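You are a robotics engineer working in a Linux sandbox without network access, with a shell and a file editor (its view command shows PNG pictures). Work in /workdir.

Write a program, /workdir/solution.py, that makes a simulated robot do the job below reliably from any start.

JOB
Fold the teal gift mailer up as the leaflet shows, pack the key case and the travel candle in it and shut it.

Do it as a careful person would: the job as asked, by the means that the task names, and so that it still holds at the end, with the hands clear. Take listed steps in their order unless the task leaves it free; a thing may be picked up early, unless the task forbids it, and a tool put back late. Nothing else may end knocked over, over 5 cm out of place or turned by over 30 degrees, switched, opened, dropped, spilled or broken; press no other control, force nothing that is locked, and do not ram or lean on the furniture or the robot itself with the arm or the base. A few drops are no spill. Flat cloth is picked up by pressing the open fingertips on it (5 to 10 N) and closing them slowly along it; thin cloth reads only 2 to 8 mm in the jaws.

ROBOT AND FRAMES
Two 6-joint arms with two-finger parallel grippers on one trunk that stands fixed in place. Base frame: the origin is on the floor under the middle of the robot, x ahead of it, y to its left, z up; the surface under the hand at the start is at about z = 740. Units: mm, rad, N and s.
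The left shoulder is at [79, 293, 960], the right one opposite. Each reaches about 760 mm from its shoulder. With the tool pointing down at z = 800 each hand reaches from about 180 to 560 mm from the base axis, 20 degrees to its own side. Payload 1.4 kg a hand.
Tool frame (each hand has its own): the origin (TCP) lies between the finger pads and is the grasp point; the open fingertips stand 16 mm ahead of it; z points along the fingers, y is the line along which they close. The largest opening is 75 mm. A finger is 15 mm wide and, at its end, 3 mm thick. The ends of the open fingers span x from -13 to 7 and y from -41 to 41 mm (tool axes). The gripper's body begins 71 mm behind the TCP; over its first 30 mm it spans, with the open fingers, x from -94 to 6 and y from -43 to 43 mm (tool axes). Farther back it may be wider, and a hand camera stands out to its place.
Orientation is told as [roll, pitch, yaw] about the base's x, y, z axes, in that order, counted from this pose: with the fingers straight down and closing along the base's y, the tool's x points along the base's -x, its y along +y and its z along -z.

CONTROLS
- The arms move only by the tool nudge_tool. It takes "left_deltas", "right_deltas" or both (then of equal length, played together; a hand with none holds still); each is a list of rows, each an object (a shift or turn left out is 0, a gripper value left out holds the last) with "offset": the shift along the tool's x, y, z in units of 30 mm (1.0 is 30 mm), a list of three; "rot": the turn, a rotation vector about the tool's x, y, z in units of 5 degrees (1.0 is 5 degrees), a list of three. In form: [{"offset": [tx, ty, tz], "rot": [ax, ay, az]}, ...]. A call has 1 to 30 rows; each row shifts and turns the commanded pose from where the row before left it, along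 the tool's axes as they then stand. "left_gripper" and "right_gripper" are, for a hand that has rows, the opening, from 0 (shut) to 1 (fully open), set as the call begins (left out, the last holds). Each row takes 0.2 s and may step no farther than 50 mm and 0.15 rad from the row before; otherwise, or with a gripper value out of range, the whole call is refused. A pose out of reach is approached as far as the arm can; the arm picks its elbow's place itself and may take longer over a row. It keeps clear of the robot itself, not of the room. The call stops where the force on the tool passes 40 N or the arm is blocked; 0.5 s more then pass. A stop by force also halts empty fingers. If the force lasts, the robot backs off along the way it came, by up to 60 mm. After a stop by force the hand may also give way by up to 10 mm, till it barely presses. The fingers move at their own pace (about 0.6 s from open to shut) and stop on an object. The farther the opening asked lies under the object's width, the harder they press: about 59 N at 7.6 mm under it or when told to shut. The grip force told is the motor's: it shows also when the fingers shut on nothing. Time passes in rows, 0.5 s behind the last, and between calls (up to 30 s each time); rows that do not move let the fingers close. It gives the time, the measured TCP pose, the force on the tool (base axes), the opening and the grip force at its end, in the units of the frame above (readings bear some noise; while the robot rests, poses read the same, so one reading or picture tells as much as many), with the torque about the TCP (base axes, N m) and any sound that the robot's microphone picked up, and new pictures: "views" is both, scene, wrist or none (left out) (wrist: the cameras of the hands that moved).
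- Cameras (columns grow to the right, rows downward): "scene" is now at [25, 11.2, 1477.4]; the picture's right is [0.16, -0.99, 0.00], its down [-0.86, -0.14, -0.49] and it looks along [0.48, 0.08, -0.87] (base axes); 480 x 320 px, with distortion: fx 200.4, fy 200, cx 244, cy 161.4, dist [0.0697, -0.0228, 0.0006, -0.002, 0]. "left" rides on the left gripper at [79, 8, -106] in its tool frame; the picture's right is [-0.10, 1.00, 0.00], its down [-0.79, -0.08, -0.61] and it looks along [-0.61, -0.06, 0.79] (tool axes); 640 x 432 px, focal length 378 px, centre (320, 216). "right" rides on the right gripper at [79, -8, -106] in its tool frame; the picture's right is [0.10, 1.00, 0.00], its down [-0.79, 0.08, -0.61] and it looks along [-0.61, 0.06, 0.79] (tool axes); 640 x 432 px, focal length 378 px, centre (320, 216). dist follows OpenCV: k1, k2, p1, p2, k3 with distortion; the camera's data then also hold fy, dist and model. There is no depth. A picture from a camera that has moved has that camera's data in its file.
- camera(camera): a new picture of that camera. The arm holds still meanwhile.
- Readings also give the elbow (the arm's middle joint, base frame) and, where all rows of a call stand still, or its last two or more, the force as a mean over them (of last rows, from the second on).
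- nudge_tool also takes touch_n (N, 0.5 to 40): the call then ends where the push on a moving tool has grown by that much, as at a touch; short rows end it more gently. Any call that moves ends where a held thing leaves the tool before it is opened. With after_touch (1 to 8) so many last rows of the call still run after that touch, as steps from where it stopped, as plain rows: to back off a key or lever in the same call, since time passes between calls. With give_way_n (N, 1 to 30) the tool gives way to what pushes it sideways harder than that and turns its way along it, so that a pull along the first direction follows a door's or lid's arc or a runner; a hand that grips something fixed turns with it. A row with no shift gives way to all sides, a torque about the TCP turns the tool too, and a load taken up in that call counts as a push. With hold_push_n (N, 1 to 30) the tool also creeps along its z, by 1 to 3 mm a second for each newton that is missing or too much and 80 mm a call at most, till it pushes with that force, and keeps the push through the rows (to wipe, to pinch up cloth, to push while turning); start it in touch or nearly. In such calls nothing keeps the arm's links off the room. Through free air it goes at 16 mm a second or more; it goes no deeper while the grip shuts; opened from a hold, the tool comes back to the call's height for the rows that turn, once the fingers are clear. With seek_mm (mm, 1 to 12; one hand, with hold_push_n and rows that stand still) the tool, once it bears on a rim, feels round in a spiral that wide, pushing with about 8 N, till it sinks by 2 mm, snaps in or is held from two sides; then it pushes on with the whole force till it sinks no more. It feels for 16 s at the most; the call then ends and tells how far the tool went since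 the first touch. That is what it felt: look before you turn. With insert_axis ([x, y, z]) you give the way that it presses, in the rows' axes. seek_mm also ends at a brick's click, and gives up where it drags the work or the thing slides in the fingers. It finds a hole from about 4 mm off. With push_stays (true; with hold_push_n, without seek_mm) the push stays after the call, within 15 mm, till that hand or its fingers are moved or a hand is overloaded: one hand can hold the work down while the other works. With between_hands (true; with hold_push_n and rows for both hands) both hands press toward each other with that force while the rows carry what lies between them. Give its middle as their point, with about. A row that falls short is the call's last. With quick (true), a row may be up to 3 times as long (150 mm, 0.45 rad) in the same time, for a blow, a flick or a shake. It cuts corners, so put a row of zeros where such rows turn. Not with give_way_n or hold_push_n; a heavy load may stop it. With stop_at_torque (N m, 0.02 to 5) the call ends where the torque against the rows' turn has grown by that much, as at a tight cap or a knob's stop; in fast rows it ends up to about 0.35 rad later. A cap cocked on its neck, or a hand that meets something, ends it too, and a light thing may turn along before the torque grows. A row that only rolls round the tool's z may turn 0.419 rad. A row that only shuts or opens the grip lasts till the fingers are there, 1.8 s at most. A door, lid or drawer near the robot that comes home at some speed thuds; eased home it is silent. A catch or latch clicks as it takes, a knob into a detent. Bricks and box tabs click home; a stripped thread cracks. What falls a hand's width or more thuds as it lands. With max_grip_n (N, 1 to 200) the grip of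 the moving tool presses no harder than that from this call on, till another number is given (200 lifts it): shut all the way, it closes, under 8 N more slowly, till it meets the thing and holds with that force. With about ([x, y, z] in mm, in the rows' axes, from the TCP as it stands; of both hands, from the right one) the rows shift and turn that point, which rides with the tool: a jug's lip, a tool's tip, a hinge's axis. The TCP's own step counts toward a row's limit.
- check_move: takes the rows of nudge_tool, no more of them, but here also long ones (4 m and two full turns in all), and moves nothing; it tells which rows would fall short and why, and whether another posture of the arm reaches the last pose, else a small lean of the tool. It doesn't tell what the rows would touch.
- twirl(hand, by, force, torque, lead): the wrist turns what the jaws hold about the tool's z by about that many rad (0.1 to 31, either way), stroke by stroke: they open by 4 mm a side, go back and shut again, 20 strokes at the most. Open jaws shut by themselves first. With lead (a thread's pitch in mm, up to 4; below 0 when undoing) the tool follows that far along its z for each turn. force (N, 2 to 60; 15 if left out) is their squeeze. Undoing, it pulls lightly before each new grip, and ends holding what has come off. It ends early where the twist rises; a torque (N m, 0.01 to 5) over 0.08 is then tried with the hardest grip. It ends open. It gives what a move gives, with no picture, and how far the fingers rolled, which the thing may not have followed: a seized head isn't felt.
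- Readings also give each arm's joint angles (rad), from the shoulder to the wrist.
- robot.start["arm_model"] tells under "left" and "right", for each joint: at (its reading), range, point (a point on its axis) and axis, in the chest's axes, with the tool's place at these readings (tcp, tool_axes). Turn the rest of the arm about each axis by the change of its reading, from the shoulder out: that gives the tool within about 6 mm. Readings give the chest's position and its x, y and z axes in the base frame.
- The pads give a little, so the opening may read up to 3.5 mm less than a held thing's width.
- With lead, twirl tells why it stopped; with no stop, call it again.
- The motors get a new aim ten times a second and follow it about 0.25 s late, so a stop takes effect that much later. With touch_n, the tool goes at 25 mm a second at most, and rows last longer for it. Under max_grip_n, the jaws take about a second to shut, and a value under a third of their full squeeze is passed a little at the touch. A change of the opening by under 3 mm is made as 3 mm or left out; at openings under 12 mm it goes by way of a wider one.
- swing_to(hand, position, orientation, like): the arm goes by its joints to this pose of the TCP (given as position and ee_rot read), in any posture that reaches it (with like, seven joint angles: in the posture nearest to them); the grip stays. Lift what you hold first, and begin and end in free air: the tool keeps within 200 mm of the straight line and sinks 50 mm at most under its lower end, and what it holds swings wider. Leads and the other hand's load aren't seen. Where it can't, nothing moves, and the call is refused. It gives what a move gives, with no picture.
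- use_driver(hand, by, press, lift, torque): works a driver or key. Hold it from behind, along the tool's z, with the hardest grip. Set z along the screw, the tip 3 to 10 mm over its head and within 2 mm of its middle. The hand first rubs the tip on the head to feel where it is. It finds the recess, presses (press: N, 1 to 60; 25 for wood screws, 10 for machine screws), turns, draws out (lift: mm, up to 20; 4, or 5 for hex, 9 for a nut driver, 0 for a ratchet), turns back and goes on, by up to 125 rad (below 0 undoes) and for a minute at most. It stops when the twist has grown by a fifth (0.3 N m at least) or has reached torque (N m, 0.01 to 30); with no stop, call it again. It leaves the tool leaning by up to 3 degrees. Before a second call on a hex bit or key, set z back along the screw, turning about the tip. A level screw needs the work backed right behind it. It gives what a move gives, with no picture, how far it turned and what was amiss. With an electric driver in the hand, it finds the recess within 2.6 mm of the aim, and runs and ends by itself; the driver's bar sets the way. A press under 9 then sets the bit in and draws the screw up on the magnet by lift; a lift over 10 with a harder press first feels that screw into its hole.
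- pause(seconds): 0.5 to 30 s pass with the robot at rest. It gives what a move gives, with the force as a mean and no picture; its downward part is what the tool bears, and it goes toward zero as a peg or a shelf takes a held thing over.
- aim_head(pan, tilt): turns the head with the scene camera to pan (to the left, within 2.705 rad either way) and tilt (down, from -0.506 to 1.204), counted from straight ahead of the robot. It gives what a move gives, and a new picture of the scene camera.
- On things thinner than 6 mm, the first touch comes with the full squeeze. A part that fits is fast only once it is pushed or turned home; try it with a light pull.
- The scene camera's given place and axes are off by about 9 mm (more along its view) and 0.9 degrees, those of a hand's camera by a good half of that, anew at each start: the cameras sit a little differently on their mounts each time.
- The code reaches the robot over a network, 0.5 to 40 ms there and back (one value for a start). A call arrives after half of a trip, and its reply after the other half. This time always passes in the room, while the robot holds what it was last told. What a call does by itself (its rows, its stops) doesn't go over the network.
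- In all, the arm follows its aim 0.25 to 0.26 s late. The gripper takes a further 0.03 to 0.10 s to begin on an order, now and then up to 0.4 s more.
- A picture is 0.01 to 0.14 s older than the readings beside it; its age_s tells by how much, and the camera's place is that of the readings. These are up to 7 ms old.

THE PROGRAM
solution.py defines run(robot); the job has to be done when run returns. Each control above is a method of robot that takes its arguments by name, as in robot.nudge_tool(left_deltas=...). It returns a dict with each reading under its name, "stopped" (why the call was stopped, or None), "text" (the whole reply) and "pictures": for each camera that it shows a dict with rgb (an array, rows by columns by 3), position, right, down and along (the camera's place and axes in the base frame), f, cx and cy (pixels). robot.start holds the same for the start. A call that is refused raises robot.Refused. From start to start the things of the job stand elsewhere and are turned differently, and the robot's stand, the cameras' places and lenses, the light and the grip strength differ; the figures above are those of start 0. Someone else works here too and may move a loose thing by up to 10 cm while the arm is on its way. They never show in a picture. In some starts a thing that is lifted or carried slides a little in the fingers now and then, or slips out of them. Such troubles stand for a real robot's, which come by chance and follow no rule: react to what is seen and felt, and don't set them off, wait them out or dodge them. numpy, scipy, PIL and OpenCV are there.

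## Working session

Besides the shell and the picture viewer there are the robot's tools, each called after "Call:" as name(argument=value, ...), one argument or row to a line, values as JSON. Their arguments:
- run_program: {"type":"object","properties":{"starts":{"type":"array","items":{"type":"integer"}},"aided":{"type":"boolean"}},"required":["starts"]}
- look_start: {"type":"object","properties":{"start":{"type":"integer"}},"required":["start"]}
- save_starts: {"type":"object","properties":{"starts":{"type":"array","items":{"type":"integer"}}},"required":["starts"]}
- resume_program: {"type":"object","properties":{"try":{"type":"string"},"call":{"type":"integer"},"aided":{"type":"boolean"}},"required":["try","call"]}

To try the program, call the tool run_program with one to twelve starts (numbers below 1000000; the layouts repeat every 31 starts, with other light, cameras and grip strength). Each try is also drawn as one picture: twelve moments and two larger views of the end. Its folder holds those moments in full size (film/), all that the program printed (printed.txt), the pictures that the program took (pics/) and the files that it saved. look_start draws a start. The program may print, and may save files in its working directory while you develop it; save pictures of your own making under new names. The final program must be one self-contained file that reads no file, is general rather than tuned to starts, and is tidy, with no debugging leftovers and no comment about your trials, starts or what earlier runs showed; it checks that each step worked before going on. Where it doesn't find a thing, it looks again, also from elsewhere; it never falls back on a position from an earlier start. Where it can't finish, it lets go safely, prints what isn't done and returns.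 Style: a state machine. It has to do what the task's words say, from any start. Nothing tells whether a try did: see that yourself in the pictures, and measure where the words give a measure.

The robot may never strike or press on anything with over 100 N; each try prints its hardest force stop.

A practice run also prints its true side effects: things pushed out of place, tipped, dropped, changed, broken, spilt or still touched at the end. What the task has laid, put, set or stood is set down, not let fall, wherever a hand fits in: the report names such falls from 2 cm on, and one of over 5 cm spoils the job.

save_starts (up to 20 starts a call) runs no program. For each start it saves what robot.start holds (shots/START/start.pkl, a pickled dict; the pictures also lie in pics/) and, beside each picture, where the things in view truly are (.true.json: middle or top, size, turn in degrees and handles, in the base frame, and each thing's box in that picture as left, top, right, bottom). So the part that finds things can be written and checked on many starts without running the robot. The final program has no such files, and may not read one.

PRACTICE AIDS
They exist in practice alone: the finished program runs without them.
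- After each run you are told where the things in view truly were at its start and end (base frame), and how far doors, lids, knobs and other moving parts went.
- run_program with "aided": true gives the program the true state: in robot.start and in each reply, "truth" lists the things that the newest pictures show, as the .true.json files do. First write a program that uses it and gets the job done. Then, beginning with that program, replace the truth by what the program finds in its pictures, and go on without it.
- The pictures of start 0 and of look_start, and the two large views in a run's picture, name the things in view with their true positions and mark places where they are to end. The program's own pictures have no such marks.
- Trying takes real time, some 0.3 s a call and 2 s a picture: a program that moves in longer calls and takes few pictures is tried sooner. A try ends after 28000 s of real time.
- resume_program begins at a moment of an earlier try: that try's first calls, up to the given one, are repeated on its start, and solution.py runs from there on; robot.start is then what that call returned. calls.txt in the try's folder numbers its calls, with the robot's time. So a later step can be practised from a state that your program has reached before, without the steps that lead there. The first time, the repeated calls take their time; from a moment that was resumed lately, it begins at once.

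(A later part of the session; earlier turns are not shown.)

```bash
cd /workdir; ls; ls dev; cat dev/mk.sh; wc -l dev/*.py
```

```text
__pycache__
dev
pics
runs
shots
solution.py
start0
v
ba.py
base0.py
cal1.py
cal2.py
coll.py
coll2.py
core.py
dbg.py
e1.py
e2.py
e3.py
e4.py
e5.py
e6.py
e7.py
e8.py
e9.py
fing.py
flatfit.py
kin.py
lib_arm.py
lib_geom.py
lib_see.py
mk.sh
show.py
stiff.py
t1.py
zoom.py
#!/bin/bash
# mk.sh exp.py : library + debug + experiment -> solution.py
cd /workdir; cat dev/lib_geom.py dev/lib_see.py $(ls dev/lib_fit.py 2>/dev/null) dev/lib_arm.py $(ls dev/lib_job.py 2>/dev/null) dev/dbg.py $1 > solution.py; python3 -m py_compile solution.py
   76 dev/ba.py
   38 dev/base0.py
   33 dev/cal1.py
   33 dev/cal2.py
   25 dev/coll.py
   30 dev/coll2.py
   63 dev/core.py
   52 dev/dbg.py
   15 dev/e1.py
   25 dev/e2.py
   34 dev/e3.py
   33 dev/e4.py
   35 dev/e5.py
   48 dev/e6.py
   38 dev/e7.py
   26 dev/e8.py
   37 dev/e9.py
   66 dev/fing.py
   53 dev/flatfit.py
   21 dev/kin.py
  188 dev/lib_arm.py
  174 dev/lib_geom.py
  173 dev/lib_see.py
   16 dev/show.py
   23 dev/stiff.py
   13 dev/t1.py
   10 dev/zoom.py
 1378 total
```

```bash
cd /workdir; cat dev/lib_geom.py; cat dev/lib_arm.py
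```

```text
import numpy as np
import cv2
from scipy.ndimage import map_coordinates
from scipy.optimize import least_squares
from scipy.spatial.transform import Rotation

# ---------------------------------------------------------------- geometry
# Lengths are in mm and angles in degrees, joint angles of the arms in rad.

TABLE = 740.0
SIDE = {'left': 1, 'right': -1}
DOWN = np.diag([-1.0, 1.0, -1.0])


def vec(*a):
    return np.array(a, float)


def unit(v):
    return v / (np.linalg.norm(v, axis=-1, keepdims=True) + 1e-12)


def turn(v):
    """Rotation matrix of a rotation vector in degrees."""
    return cv2.Rodrigues(np.radians(np.asarray(v, float)))[0]


def turn_of(R):
    return np.degrees(Rotation.from_matrix(R).as_rotvec())


def rot_x(a):
    return turn((a, 0, 0))


def rot_y(a):
    return turn((0, a, 0))


def rot_z(a):
    return turn((0, 0, a))


def wrap(a, period=360.0):
    return (a + period / 2) % period - period / 2


def blend(a, b, t):
    """The pose that lies the share t of the way from pose a to pose b."""
    return a[0] + (b[0] - a[0]) * t, a[1] @ turn(turn_of(a[1].T @ b[1]) * t)


# ---------------------------------------------------------------- arm kinematics

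JOINT_LOW = vec(-2.583, -1.535, 0.45, -1.535, 0.035, -2.059)
JOINT_HIGH = vec(3.019, 2.059, 3.054, 1.535, 3.106, 2.059)


def arm_ik(hand, p, R):
    s = SIDE[hand]
    wrist = p - 44 * R[:, 0] - 166.3 * R[:, 2] - vec(60, 300 * s, 960)
    swing = np.arctan2(wrist[1], wrist[0])
    out = vec(np.cos(swing), np.sin(swing), 0)
    z = R[:, 2]
    lean = np.arcsin(np.clip(z[1] * out[0] - z[0] * out[1], -1, 1))
    pitch = np.arctan2(-z[2], z @ out)
    r, e = wrist @ out - 20 - 74 * np.cos(pitch), wrist[2] + 74 * np.sin(pitch)
    upper, fore, d = 264.0, np.hypot(245, 60), np.hypot(r, e)
    d = min(d, upper + fore - 0.01)
    q2 = np.pi / 2 - np.arctan2(e, r) - np.arccos((upper ** 2 + d ** 2 - fore ** 2) / (2 * upper * d))
    q3 = np.pi - np.arccos((upper ** 2 + fore ** 2 - d ** 2) / (2 * upper * fore)) + np.arctan2(60, 245)
    x0 = -np.sin(pitch) * out - vec(0, 0, np.cos(pitch))
    roll = np.arctan2(np.cross(x0, R[:, 0]) @ z, x0 @ R[:, 0])
    return vec(-s * swing, q2, q3, pitch - q2 - q3 + np.pi / 2, np.pi / 2 + s * lean, -s * roll)


def arm_chain(hand, q, longer=(0, 0, 0)):
    """Shoulder, elbow, wrist, wrist centre and the tool pose at these joint angles."""
    s, a = SIDE[hand], np.degrees(q)
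    R = rot_z(-s * a[0])
    shoulder = vec(60, 300 * s, 960) + 20 * R[:, 0]
    R = R @ rot_y(a[1])
    elbow = shoulder + (264 + longer[0]) * R[:, 2]
    R = R @ rot_y(a[2] - 90)
    wrist = elbow + R @ vec(245 + longer[1], 0, 60)
    R = R @ rot_y(a[3] - 90)
    centre = wrist - (74 + longer[2]) * R[:, 2]
    R = R @ rot_x(s * (a[4] - 90)) @ rot_z(s * a[5]) @ DOWN
    return shoulder, elbow, wrist, centre, (centre + R @ vec(44, 0, 166.3), R)


def reach_margin(hand, p, R):
    q = arm_ik(hand, p, R)
    return float(np.minimum(q - JOINT_LOW, JOINT_HIGH - q).min())


# What separates the read pose from the true one: joint offsets, flex under gravity, link lengths,
# shift and tilt of the arm's foot, shift and turn of the hand. Usual values and their spread:
ERROR_MEAN = np.r_[np.zeros(6), 0.4, -0.5, 1.1, np.zeros(14)]
ERROR_SPREAD = np.r_[0.7, 0.8, 1.0, 2.0, 1.5, 4.0, 0.4, 0.8, 0.4, 1, 1, 0.5, 5, 4, 3, 0.4, 0.4, 0.8, 0.8, 1.2, 0.5, 0.5, 0.3]
BACKLASH = np.radians([0.13, 0.04, 0.03, 0.07, 0.08, 0.05])


def true_pose(hand, q, way, err):
    """The tool's true pose at the read joint angles q, which were reached going this way."""
    q = q + np.radians(err[:6]) - BACKLASH * way
    fore = q[1] + q[2] - np.pi / 2
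    load = np.cumsum([0.25 * np.cos(fore + q[3]), 0.6 * np.cos(fore), 0.9 * np.sin(q[1])])
    q[1:4] += np.radians(err[6:9] * vec(load[2], load[1], 4 * load[0]))
    p, R = arm_chain(hand, q, err[9:12])[-1]
    foot, tilt = vec(60, 300 * SIDE[hand], 960), turn((err[15], err[16], 0))
    return foot + tilt @ (p + R @ err[17:20] - foot) + err[12:15], tilt @ R @ turn(err[20:23])


# ---------------------------------------------------------------- the hand

TIP = 14.6
FINGER_EDGE = np.array([(8.7, 20.2, -48.8), (8.6, 19.1, -46), (8.7, 6.1, -14.9), (6.5, 2.5, TIP),
                        (6.5, 0, TIP), (-6.7, 0, TIP), (-34, 0, -25)])
MOUNT_AXES = {'left': np.array([[-0.0973, -0.7871, -0.6091], [0.9953, -0.0769, -0.0597], [0, -0.612, 0.7909]]),
              'right': np.array([[0.0973, -0.7871, -0.6091], [0.9953, 0.0769, 0.0597], [0, -0.612, 0.7909]])}


def hand_hulls(width):
    """Convex parts of the hand in its tool frame: two pieces a finger, body, wrist and camera."""
    def layer(x0, x1, thick, z):
        return [(x, y, z) for x in (x0, x1) for y in (0, thick)]

    tip, knee, root = layer(-6.7, 6.5, 2.5, TIP), layer(-30, 8.7, 6.1, -15), layer(-80, 9, 21, -49)
    parts = [(np.array(piece) + (0, width / 2, 0)) * (1, s, 1) for s in (1, -1) for piece in (tip + knee, knee + root)]
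    half = max(43.0, width / 2 + 22)
    for xs, ys, zs in (((-94, 9), (-half, half), (-49, -62)), ((-94, 6), (-43, 43), (-62, -101)),
                       ((-76, -12), (-32, 32), (-101, -200)), ((62, 100), (-24, 24), (-98, -135))):
        parts.append(np.array([(x, y, z) for x in xs for y in ys for z in zs], float))
    return parts


# ---------------------------------------------------------------- the mailer
# Its frame: origin on the table under the middle of the floor, x to its right wall, y to its lid.

CARD = 2.6


def mirrored(half):
    return half + [(-x, y) for x, y in half[::-1] if x]


def make_panels():
    """name: (parent, a point of the crease, its axis, outline). The outlines lie in the flat blank."""
    notch = [(10.5 * np.sin(a), -110 + 10.5 * np.cos(a)) for a in np.radians([0, 30, 60, 90])]
    corner = [(49.9 + 22 * np.cos(a), 240.4 + 22 * np.sin(a)) for a in np.radians([0, 22, 45, 68, 90])]
    panels = {
        'floor': (None, (0, 0), (1, 0), mirrored([(88.2, -51.5), (88.2, 51.5)])),
        'front': ('floor', (0, -51.5), (-1, 0), mirrored(notch + [(85, -110), (85, -51.5)])),
        'back': ('floor', (0, 51.5), (1, 0), mirrored([(85, 51.5), (85, 110.4)])),
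        'lid': ('back', (0, 110.4), (1, 0), mirrored([(76.9, 110.4), (76.9, 210.3)])),
        'tuck': ('lid', (0, 210.3), (1, 0), mirrored([(71.9, 210.3)] + corner))}
    ear = [(85, 54.8), (128.5, 54.8), (131.8, 58), (131.8, 92.3), (107, 106.6), (85, 108.1)]
    wing = [(76.9, 113), (84, 113.8), (92, 117.2), (104, 126), (114, 137), (126.3, 155), (126.3, 185.7), (76.9, 203.3)]
    for s in (1, -1):
        for name, parent, x, outline in (
                ('outer', 'floor', 88.2, [(88.2, -52.6), (147.4, -52.6), (147.4, 52.6), (88.2, 52.6)]),
                ('top', ('outer', s), 147.4, [(147.4, -48.6), (154.1, -48.3), (154.1, 48.3), (147.4, 48.6)]),
                ('inner', ('top', s), 154.1, [(154.1, -48.3), (210.4, -45.5), (210.4, 45.5), (154.1, 48.3)]),
                ('front ear', 'front', 85, [(x, -y) for x, y in ear[::-1]]),
                ('back ear', 'back', 85, ear),
                ('wing', 'lid', 76.9, wing)):
            panels[name, s] = (parent, (s * x, 0), (0, -s), [(s * a, b) for a, b in outline[::s]])
    return {n: (parent, vec(*at, CARD / 2), vec(*axis, 0), np.array(outline, float))
            for n, (parent, at, axis, outline) in panels.items()}


PANELS = make_panels()
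CREASES = list(PANELS)[1:]


# ---------------------------------------------------------------- moving

class Failure(Exception):
    """A step did not work out."""


JOINT_LAG = np.radians([0.25, 0.7, 0.55, 0.35, 0.3, 0.35])    # how far friction keeps a joint behind its aim
JOINT_STIFFNESS = vec(80, 80, 80, 10, 10, 10) * 1000            # N mm a rad
NO_PUSH = np.zeros(3)


class Arm:
    """One arm: its readings, its calibration and the aim that it was last given."""

    def __init__(self, name, reply):
        self.name, self.side = name, SIDE[name]
        self.err = ERROR_MEAN.copy()
        self.mount = vec(79.47, 7.72 * self.side, -105.76), MOUNT_AXES[name]
        self.way, self.push = np.zeros(6), NO_PUSH
        self.lead = np.array([-JOINT_LAG, JOINT_LAG])
        self.update(reply)
        self.sent, self.q_goal = self.read, self.q
        self.goal = self.pose()

    def update(self, reply):
        n = self.name
        self.read = vec(*reply[n + '_position']), Rotation.from_euler('xyz', reply[n + '_ee_rot']).as_matrix() @ DOWN
        self.q = arm_ik(n, *self.read)
        self.width, self.force = reply[n + '_width'], vec(*reply[n + '_contact_force'])

    def pose(self):
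        return true_pose(self.name, self.q, self.way, self.err)

    def tip(self):
        p, R = self.pose()
        return p + TIP * R[:, 2]

    def camera_pose(self, q, way, err=None):
        p, R = true_pose(self.name, q, way, self.err if err is None else err)
        return p + R @ self.mount[0], R @ self.mount[1]

    def joints_for(self, pose):
        """The joint readings at which the tool truly has this pose."""
        p, R = pose
        for _ in range(3):
            at = true_pose(self.name, arm_ik(self.name, p, R), 0.0, self.err)
            p, R = p + pose[0] - at[0], pose[1] @ at[1].T @ R
        return arm_ik(self.name, p, R)

    def reaches(self, poses, margin=0.05):
        joints = np.array([self.joints_for(pose) for pose in poses])
        return bool((joints > JOINT_LOW + margin).all() and (joints < JOINT_HIGH - margin).all())

    def jacobian(self, q):
        """How the fingertips move with each joint."""
        tips = [p + TIP * R[:, 2] for p, R in (arm_chain(self.name, q + 1e-4 * e)[-1] for e in np.eye(7, 6))]
        return (np.array(tips[:6]) - tips[6]) / 1e-4

    def lead_now(self):
        return (self.lead[0] * (1 - self.way) + self.lead[1] * (1 + self.way)) / 2 + BACKLASH * self.way

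    def felt(self):
        """The force with which the fingertips push, from how far the joints lie behind their aims."""
        torque = (arm_ik(self.name, *self.sent) - self.q - self.lead.mean(0)) * JOINT_STIFFNESS
        doubt = JOINT_LAG * JOINT_STIFFNESS
        return np.linalg.lstsq(self.jacobian(self.q) / doubt[:, None], torque / doubt, rcond=None)[0]

    def aim(self, pose, push):
        """The pose to command next, so that the tool truly has this pose and pushes so."""
        q = self.joints_for(pose)
        self.way = np.clip(self.way + (q - self.q_goal) / 0.004, -1, 1)
        self.goal, self.q_goal, self.push = pose, q, push
        strain = self.jacobian(q) @ push / JOINT_STIFFNESS if push.any() else 0.0
        return arm_chain(self.name, q + self.lead_now() + strain)[-1]

    def row(self, aim):
        (p, R), self.sent = self.sent, aim
        return {'offset': (R.T @ (aim[0] - p) / 30).tolist(), 'rot': (turn_of(R.T @ aim[1]) / 5).tolist()}

    def learn_lag(self):
        """Corrects the lead of each joint that has come to rest off its goal in free air."""
        miss = self.q_goal + BACKLASH * self.way - self.q
        for j in np.flatnonzero(np.abs(miss) > 0.0006):
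            if abs(self.way[j]) > 0.5:
                k = int(self.way[j] > 0)
                self.lead[k, j] = np.clip(self.lead[k, j] + miss[j], *np.sort((2 * k - 1) * vec(-1, 3.5) * JOINT_LAG[j]))
            self.way[j] = np.sign(miss[j])


def spaced(start, poses, step, turn_step=6.5):
    """The path from start through poses, cut into rows."""
    path = []
    for pose in poses:
        n = max(np.linalg.norm(pose[0] - start[0]) / step, np.linalg.norm(turn_of(start[1].T @ pose[1])) / turn_step)
        n = max(1, int(np.ceil(n - 1e-6)))
        path += [blend(start, pose, (k + 1) / n) for k in range(n)]
        start = pose
    return path


def tool(tip, yaw, lean=0.0, roll=0.0):
    """The pose with the fingertips at tip. The hand's back faces yaw; the fingers lean that way
    by lean and to the left of it by roll."""
    R = rot_z(yaw) @ rot_y(-lean) @ rot_x(roll) @ DOWN
    return vec(*tip) - TIP * R[:, 2], R


class Body:
    """Both arms and the cameras."""

    def __init__(self, robot):
        self.robot = robot
        self.left, self.right = Arm('left', robot.start), Arm('right', robot.start)
        self.arms = (self.left, self.right)
        self.reply = robot.start

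    def note(self, reply):
        self.reply = reply
        for arm in self.arms:
            arm.update(reply)
        return reply

    def follow(self, paths, grips=None, pushes=None, **options):
        """Plays the paths {arm: one true pose a row} together. The pushes grow evenly to {arm: force}."""
        count = max(len(path) for path in paths.values())
        for arm, path in paths.items():
            if not arm.reaches(path, 0.0):
                raise Failure('the %s hand does not reach %s' % (arm.name, np.round(path[-1][0])))
        ramps = {arm: np.linspace(arm.push, (pushes or {}).get(arm, arm.push), count + 1)[1:] for arm in paths}
        rows = {arm: [] for arm in paths}
        for k in range(count):
            legs = {arm: (arm.sent, arm.aim(path[min(k, len(path) - 1)], ramps[arm][k])) for arm, path in paths.items()}
            parts = max(len(spaced(a, [b], 48, 8.3)) for a, b in legs.values())
            for arm, (a, b) in legs.items():
                rows[arm] += [arm.row(blend(a, b, (i + 1) / parts)) for i in range(parts)]
        for first in range(0, len(rows[arm]), 30):
            call = {arm.name + '_deltas': rows[arm][first:first + 30] for arm in paths}
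            call.update({arm.name + '_gripper': float(np.clip(w / 75.0, 0, 1)) for arm, w in (grips or {}).items()})
            reply = self.note(self.robot.nudge_tool(**call, **options))
            if reply['stopped'] or 'out of reach' in reply['text']:
                raise Failure('stopped: %s %s' % (reply['stopped'], [l for l in reply['text'].split('\n') if 'reach' in l]))
        return None

    def move(self, arm, *poses, step=36.0, grip=None, push=None, **options):
        path = spaced(arm.goal, poses or [arm.goal], step)
        if push is not None:
            path += path[-1:] * (int(np.linalg.norm(push - arm.push) / 4) + 1 - len(path))
        return self.follow({arm: path}, None if grip is None else {arm: grip}, None if push is None else {arm: push}, **options)

    def settle(self, arm, within=0.7, tries=4):
        """Corrects the aim till the tool, free of contact, rests at its goal."""
        for _ in range(tries):
            if np.linalg.norm(arm.tip() - arm.goal[0] - TIP * arm.goal[1][:, 2]) < within:
                break
            arm.learn_lag()
            self.follow({arm: [arm.goal]})

    def look(self, arm=None):
        name = arm.name if arm else 'scene'
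        return View(self.robot.camera(camera=name)['pictures'][name], arm)


# ---------------------------------------------------------------- calibration

def calibrate(sightings, place, guess):
    """Fits both arms' errors and the blank's place to the camera poses seen over the flat blank."""
    arms = list({view.arm: 0 for view, _ in sightings})
    n = len(ERROR_MEAN)
    weights = [np.linalg.cholesky(np.linalg.inv(np.linalg.inv(info + 1e-3 * np.eye(6)) * 2
                                                + np.diag(vec(0.4, 0.4, 0.4, 0.12, 0.12, 0.12) ** 2))).T
               for _, (_, _, info) in sightings]

    def residual(x):
        origin, axes = box_frame(x[:3])
        errs = {arm: x[3 + n * k:3 + n * (k + 1)] for k, arm in enumerate(arms)}
        r = [(x[:3] - guess) / (25, 25, 4)] + [(e - ERROR_MEAN) / ERROR_SPREAD for e in errs.values()]
        for (view, (pos, R, _)), weight in zip(sightings, weights):
            p, A = view.arm.camera_pose(view.q, view.way, errs[view.arm])
            r.append(weight @ np.r_[axes.T @ (p - origin) - pos, turn_of(axes.T @ A @ R.T)])
        return np.concatenate(r)

    fit = least_squares(residual, np.concatenate([place] + [arm.err for arm in arms]), loss='soft_l1', f_scale=3, max_nfev=8)
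    for k, arm in enumerate(arms):
        arm.err = fit.x[3 + n * k:3 + n * (k + 1)]
        arm.goal = true_pose(arm.name, arm.q_goal, 0.0, arm.err)
    return fit.x[:3], fit.fun[3 + n * len(arms):].reshape(-1, 6)
```

```bash
cd /workdir; cat dev/lib_see.py; cat dev/dbg.py; cat dev/e9.py
```

```text
# ---------------------------------------------------------------- pictures

class View:
    """A picture with its camera. Hand cameras are placed by the arm's calibration."""

    def __init__(self, picture, arm=None):
        self.rgb = picture['rgb']
        self.f = vec(picture['f'], picture.get('fy', picture['f']))
        self.centre = vec(picture['cx'], picture['cy'])
        self.dist = np.array(picture.get('dist', np.zeros(5)), float)
        self.arm = arm
        self.pos = np.array(picture['position'], float)
        self.axes = np.stack([picture['right'], picture['down'], picture['along']], 1)
        if arm:
            self.q, self.way, self.width = arm.q.copy(), arm.way.copy(), arm.width
            self.pos, self.axes = arm.camera_pose(self.q, self.way)
        image = self.rgb.astype(np.float32)
        bright = image.reshape(-1, 3)[::7]
        bright = bright[bright[:, 0] >= np.percentile(bright[:, 0], 93)].mean(0)
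        self.image = image / bright
        self.grey = self.image.mean(-1)
        self.teal = (self.image[..., 1] + self.image[..., 2]) / 2 - self.image[..., 0]
        self.hue = self.teal / (self.grey + 0.03)

    def project(self, points, pos=None, axes=None):
        local = (points - (self.pos if pos is None else pos)) @ (self.axes if axes is None else axes)
        uv = local[..., :2] / np.maximum(local[..., 2:], 5.0)
        if self.dist.any():
            r2 = np.minimum((uv ** 2).sum(-1, keepdims=True), 3.5)
            uv = uv * (1 + r2 * (self.dist[0] + r2 * self.dist[1]))
        return uv * self.f + self.centre

    def sample(self, layer, uv):
        return map_coordinates(layer, [uv[..., 1], uv[..., 0]], order=1, cval=np.nan)

    def top_view(self, layer, grid):
        """The layer as it lies on a grid of points in the room; NaN outside the picture."""
        uv = self.project(grid).astype(np.float32)
        return cv2.remap(layer, uv[..., 0], uv[..., 1], cv2.INTER_LINEAR, borderValue=(np.nan,) * 3)


def plane_grid(centre, half, step, z):
    line = np.arange(-half, half + 0.1, step)
    x, y = np.meshgrid(centre[0] + line, centre[1] + line)
    return np.stack([x, y, np.full_like(x, z)], -1)


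def image_normals(view, points, tangents, pos, axes):
    uv = view.project(points, pos, axes)
    t = unit(view.project(points + 0.1 * tangents, pos, axes) - uv)
    return uv, np.c_[-t[:, 1], t[:, 0]]


def find_steps(view, layer, uv, normals, radius):
    """Along each normal: where the layer rises most, by how much, and the point's offsets."""
    s = np.arange(-radius - 2, radius + 2.1, 0.5)
    values = view.sample(layer, uv[:, None] + normals[:, None] * s[:, None])
    rise = np.nan_to_num(values[:, 4:] - values[:, :-4])
    k = rise.argmax(1)
    inside = (k > 0) & (k < rise.shape[1] - 1)
    k, i = np.clip(k, 1, rise.shape[1] - 2), np.arange(len(k))
    a, b, c = rise[i, k - 1], rise[i, k], rise[i, k + 1]
    offset = s[k + 2] + 0.25 * np.clip((c - a) / (2 * b - a - c + 1e-9), -1, 1)
    return uv + normals * offset[:, None], b * inside


def robust_step(residual, size, scale, spread, so_far):
    """One damped Gauss-Newton step; gives the step, the information matrix and the residuals."""
    r = residual(np.zeros(size))
    J = np.stack([(residual(0.01 * e) - r) / 0.01 for e in np.eye(size)], 1)
    step = np.zeros(size)
    for _ in range(4):
        w = 1 / (scale ** 2 + (r + J @ step) ** 2)
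        info = (J.T * w) @ J
        step = np.linalg.solve(info + np.diag(spread ** -2.0), -(J.T * w) @ r - so_far / spread ** 2)
    return step, info, r + J @ step


def fit_mount(hand, views):
    """Where the camera sits on the hand, from the fingers' outline. None if they don't show clearly."""
    nominal = vec(79.47, 7.72 * SIDE[hand], -105.76)
    x, spread = np.zeros(6), vec(4, 4, 4, 0.5, 0.5, 0.5)

    def mount(x):
        return nominal + x[:3], turn(x[3:]) @ MOUNT_AXES[hand]

    for radius in (45, 35, 25, 15, 8, 4, 3, 3):
        found = []
        for view in views:
            points, tangents = [], []
            for s in (1, -1):
                edge = (FINGER_EDGE + (0, view.width / 2, 0)) * (1, s, 1)
                for a, b, n in zip(edge[:-1], edge[1:], (0, 14, 10, 2, 6, 14)):
                    points += [a + (b - a) * (k + 1) / (n + 1) for k in range(n)]
                    tangents += [s * unit(b - a)] * n
            points = np.array(points)
            uv, normals = image_normals(view, points, np.array(tangents), *mount(x))
            at, rise = find_steps(view, view.image[..., 1], uv, normals, radius)
            good = (rise > 0.1) & (view.sample(view.image[..., 1], at - 2 * normals) < 0.42)
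            found.append((view, points[good], normals[good], at[good]))
        step, _, r = robust_step(lambda d: np.concatenate(
            [((v.project(p, *mount(x + d)) - at) * n).sum(1) for v, p, n, at in found]), 6, radius / 4, spread, x)
        x = x + step
    return mount(x) if (np.abs(r) < 1).sum() > 55 * len(views) else None


def blank_mask(step, half, yaw):
    mask = np.zeros((2 * half + 1,) * 2, np.uint8)
    for _, _, _, outline in PANELS.values():
        cv2.fillPoly(mask, [np.round((outline @ rot_z(yaw)[:2, :2].T / step + half) * 8).astype(np.int32)], 1, shift=3)
    return mask


def search_blank(view, centre, within, yaws, step=4.0):
    """The flat blank's (x, y, yaw) near centre that fits the picture best, and the share of it in view."""
    half = int(290 / step)
    grid = plane_grid(centre, half * step + step * np.ceil(within / step), step, TABLE + CARD)
    hue, grey = view.top_view(view.hue, grid), view.top_view(view.grey, grid)
    teal = hue > 0.4
    vote = teal.astype(np.float32) - ((hue < 0.2) & (grey > 0.55))
    best = None
    for yaw in yaws:
        mask = blank_mask(step, half, yaw)
        rim = cv2.dilate(mask, np.ones((7, 7), np.uint8)) - mask
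        _, score, _, (i, j) = cv2.minMaxLoc(cv2.matchTemplate(vote, mask.astype(np.float32) - rim, cv2.TM_CCORR))
        if best is None or score > best[0]:
            seen = (teal[j:j + len(mask), i:i + len(mask)] * mask).sum() / mask.sum()
            best = (score, vec(*grid[j + half, i + half, :2], yaw), seen)
    return best[1], best[2]


def blank_rim():
    """Points on the flat blank's rim that have open table beside them, with the rim's direction."""
    mask, points, tangents = blank_mask(0.5, 600, 0), [], []
    for _, _, _, outline in PANELS.values():
        for a, b in zip(outline, np.roll(outline, -1, 0)):
            length, t = np.linalg.norm(b - a), unit(b - a)
            for d in np.arange(1.5, length - 1.4, 2.5):
                beside = np.round((a + t * d + np.outer((1.5, 5), (t[1], -t[0]))) * 2 + 600).astype(int)
                if not mask[beside[:, 1], beside[:, 0]].any() and not (abs(a[0]) > 210 and abs(a[1] + t[1] * d) < 12):
                    points.append((*(a + t * d), CARD))
                    tangents.append((*t, 0))
    return np.array(points), np.array(tangents)


RIM = blank_rim()


def box_frame(place):
    return vec(place[0], place[1], TABLE), rot_z(place[2])


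def camera_over_blank(view, place, radii=(24, 16, 10, 6, 4, 3, 3)):
    """The camera's pose in the flat blank's frame and its information matrix, or None."""
    origin, axes = box_frame(place)
    pos, R = axes.T @ (view.pos - origin), axes.T @ view.axes
    x, spread = np.zeros(6), vec(25, 25, 15, 5, 5, 5)
    level = np.percentile(view.teal[view.hue > 0.4], 60) if (view.hue > 0.4).sum() > 500 else 1.0
    for radius in radii:
        uv, normals = image_normals(view, *RIM, pos + x[:3], turn(x[3:]) @ R)
        at, rise = find_steps(view, -view.teal, uv, normals, radius)
        good = (rise > 0.35 * level) & (view.sample(view.hue, at - 3 * normals) > 0.35) \
            & (view.sample(view.grey, at + 5 * normals) > 0.45)
        if good.sum() < 40:
            return None
        step, info, r = robust_step(lambda d: ((view.project(RIM[0][good], pos + (x + d)[:3], turn((x + d)[3:]) @ R)
                                                - at[good]) * normals[good]).sum(1), 6, radius / 4, spread, x)
        x = x + step
    if (np.abs(r) < 1).sum() < max(50, 0.7 * len(r)):
        return None
    return pos + x[:3], turn(x[3:]) @ R, info


# ---------------------------------------------------------------- development only
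import pickle, os
np.set_printoptions(precision=1, suppress=True, linewidth=170)
LOG = []; PICS = []; TRUTH = {}
class Spy:
    def __init__(s, robot):
        s.r = robot; s.start = robot.start; s.Refused = robot.Refused; s.n = 0; s.body = None; s.eat(robot.start)
    def eat(s, r):
        for t in r.get('truth') or []: TRUTH[t['name'].replace('teal gift mailer', '').strip()] = dict(t, n=s.n)
    def __getattr__(s, name):
        def call(**kw):
            r = getattr(s.r, name)(**kw); s.n += 1; s.eat(r)
            e = dict(n=s.n, name=name, reply={k: v for k, v in r.items() if k != 'pictures'})
            if s.body: e['arms'] = {a.name: dict(sent=a.sent, goal=a.goal, way=a.way.copy(), lead=a.lead.copy(), push=a.push, err=a.err.copy(), mount=a.mount, q=a.q, width=a.width) for a in s.body.arms}
            e['kw'] = kw; LOG.append(e)
            for c, p in (r.get('pictures') or {}).items(): PICS.append(dict(p, cam=c, log=len(LOG) - 1, n=s.n))
            return r
        return call
def tangles(spy, back=3):
    sh = lambda n: ''.join(w[0] for w in n.split()).upper() + ('i' if 'wing' in n else '')
    return ' '.join(f"{sh(n)}={t['now']:.0f}" for n, t in sorted(TRUTH.items()) if 'now' in t and t['n'] > spy.n - back and abs(t['now']) > 0.6) + ' | box ' + str(TRUTH.get('', {}).get('centre')) + str(TRUTH.get('', {}).get('yaw'))
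def dump(): pickle.dump((LOG, PICS), open('log.pkl', 'wb'))
def checkpoint(spy, state, name):
    arms = {a.name: {k: v for k, v in a.__dict__.items()} for a in spy.body.arms}
    pickle.dump((arms, state), open(f'ck_{name}.pkl', 'wb')); print('CHECKPOINT', name, 'call', spy.n + OFFSET[0])
OFFSET = [0]
def restore(body, path, n):
    arms, state = pickle.load(open(path, 'rb')); OFFSET[0] = n
    for a in body.arms: a.__dict__.update(arms[a.name]); a.q_goal = a.joints_for(a.goal)
    return state
def begin(robot):
    spy = Spy(robot); body = Body(spy); spy.body = body
    return spy, body
def quick_cal(body):
    body.follow({a: spaced(a.goal, [tool((330, 440 * a.side, 880), 0)], 36) for a in body.arms})
    guess, _ = search_blank(body.look(), (430, -30), 260, np.arange(-180, 180, 5)); place = guess
    for a in body.arms: a.mount = fit_mount(a.name, [body.look(a)])
    S = []
    for a in body.arms:
        s = a.side
        for k, (dx, dy, z, yaw, lean, roll) in enumerate([(-20, 70, 870, 50, 5, 0), (20, 20, 810, 20, 15, -20), (0, 30, 800, 90, 0, 10), (-10, -20, 830, 70, 25, -10), (-50, 60, 790, 0, 0, 10), (0, 30, 820, 100, 15, -15)]):
            body.move(a, tool((place[0] + dx - 20, place[1] + s * dy, z), -s * yaw, lean, s * roll))
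            v = body.look(a)
            pl = search_blank(v, place, 40, place[2] + np.arange(-12, 13, 2))[0] if k == 0 else place
            r = camera_over_blank(v, pl)
            if r: S.append((v, r)); place, res = calibrate(S, place, guess)
            else: print('no fit', a.name, k)
        body.move(a, tool((330, 300 * a.side, 880), 0))
    print('place', place, 'res', res.std(0), [a.err[:6] for a in body.arms])
    return place
def run(robot):
    spy, b = begin(robot)
    try:
        place = restore(b, '/workdir/runs/015_start3/ck_side.pkl', 71)
        L, R = b.left, b.right
        o, A = box_frame(place); W = lambda x, y, z: o + A @ vec(x, y, z); Y = place[2] + 90
        w = 60
        off = vec(0, -w / 2, TIP)
        def P(x, z, roll=15, lean=0):
            Rm = tool((0, 0, 0), Y, 0, roll)[1] @ rot_y(lean)
            return W(x, 24, z) - Rm @ off, Rm
        def loc():
            p, Rm = R.pose(); return A.T @ (p + Rm @ off - o)
        def rep(n, pic=0):
            if pic: b.look(R)
            if pic > 1: b.look()
            print(n, loc(), A.T @ R.felt(), [TRUTH['right ' + k]['now'] if TRUTH['right ' + k]['n'] == spy.n else None for k in ('outer wall', 'wall top', 'inner wall')], TRUTH['']['centre'], TRUTH['']['tilt'])
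        def slow(*poses, rate=2.0, step=2.0, push=None):
            b.follow({R: spaced(R.goal, poses, step, rate)}, None, None if push is None else {R: push})
        def C(th, r, roll=15, lean=0): return P(88.2 + r * np.cos(np.radians(th)), 1.3 + r * np.sin(np.radians(th)), roll, lean)
        b.move(R, P(214, 30), grip=w); b.move(R, P(214, 5), step=10); b.settle(R); b.look(R)
        b.move(R, P(214, 0.5), step=2, push=vec(0, 0, -2))
        b.move(R, P(210.4, 0.5), step=1, push=A @ vec(-4.5, 0, -2)); rep('pushed')
        slow(C(4, 122), push=A @ vec(-3.5, 0, 0)); rep(4)
        slow(C(5, 122, 15, -20)); rep(5)
        slow(C(8, 121, 40, -20), push=A @ vec(-2.5, 0, 0), rate=3); rep('rolled', 1)
        slow(C(15, 108, 45, -10), push=NO_PUSH, rate=3); rep('in', 1)
        for th in (25, 35, 45):
            slow(C(th, 100, 45, 0), step=4, rate=4); rep(th, 1)
        slow(C(10, 100, 45, 0), step=6); rep('back', 1)
        for th in (60, 90):
            slow(*[C(t, 90, 45, 0) for t in np.arange(30, th + 1, 10)], step=6); rep(('th', th), 2)
            slow(*[C(t, 90, 45, 0) for t in np.arange(th, 15, -10)], step=10); rep('off', 2)
        spy.pause(seconds=15); rep('wait')
        checkpoint(spy, place, 'up')
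    except Failure as e: print("FAIL", e)
    finally: dump()
```

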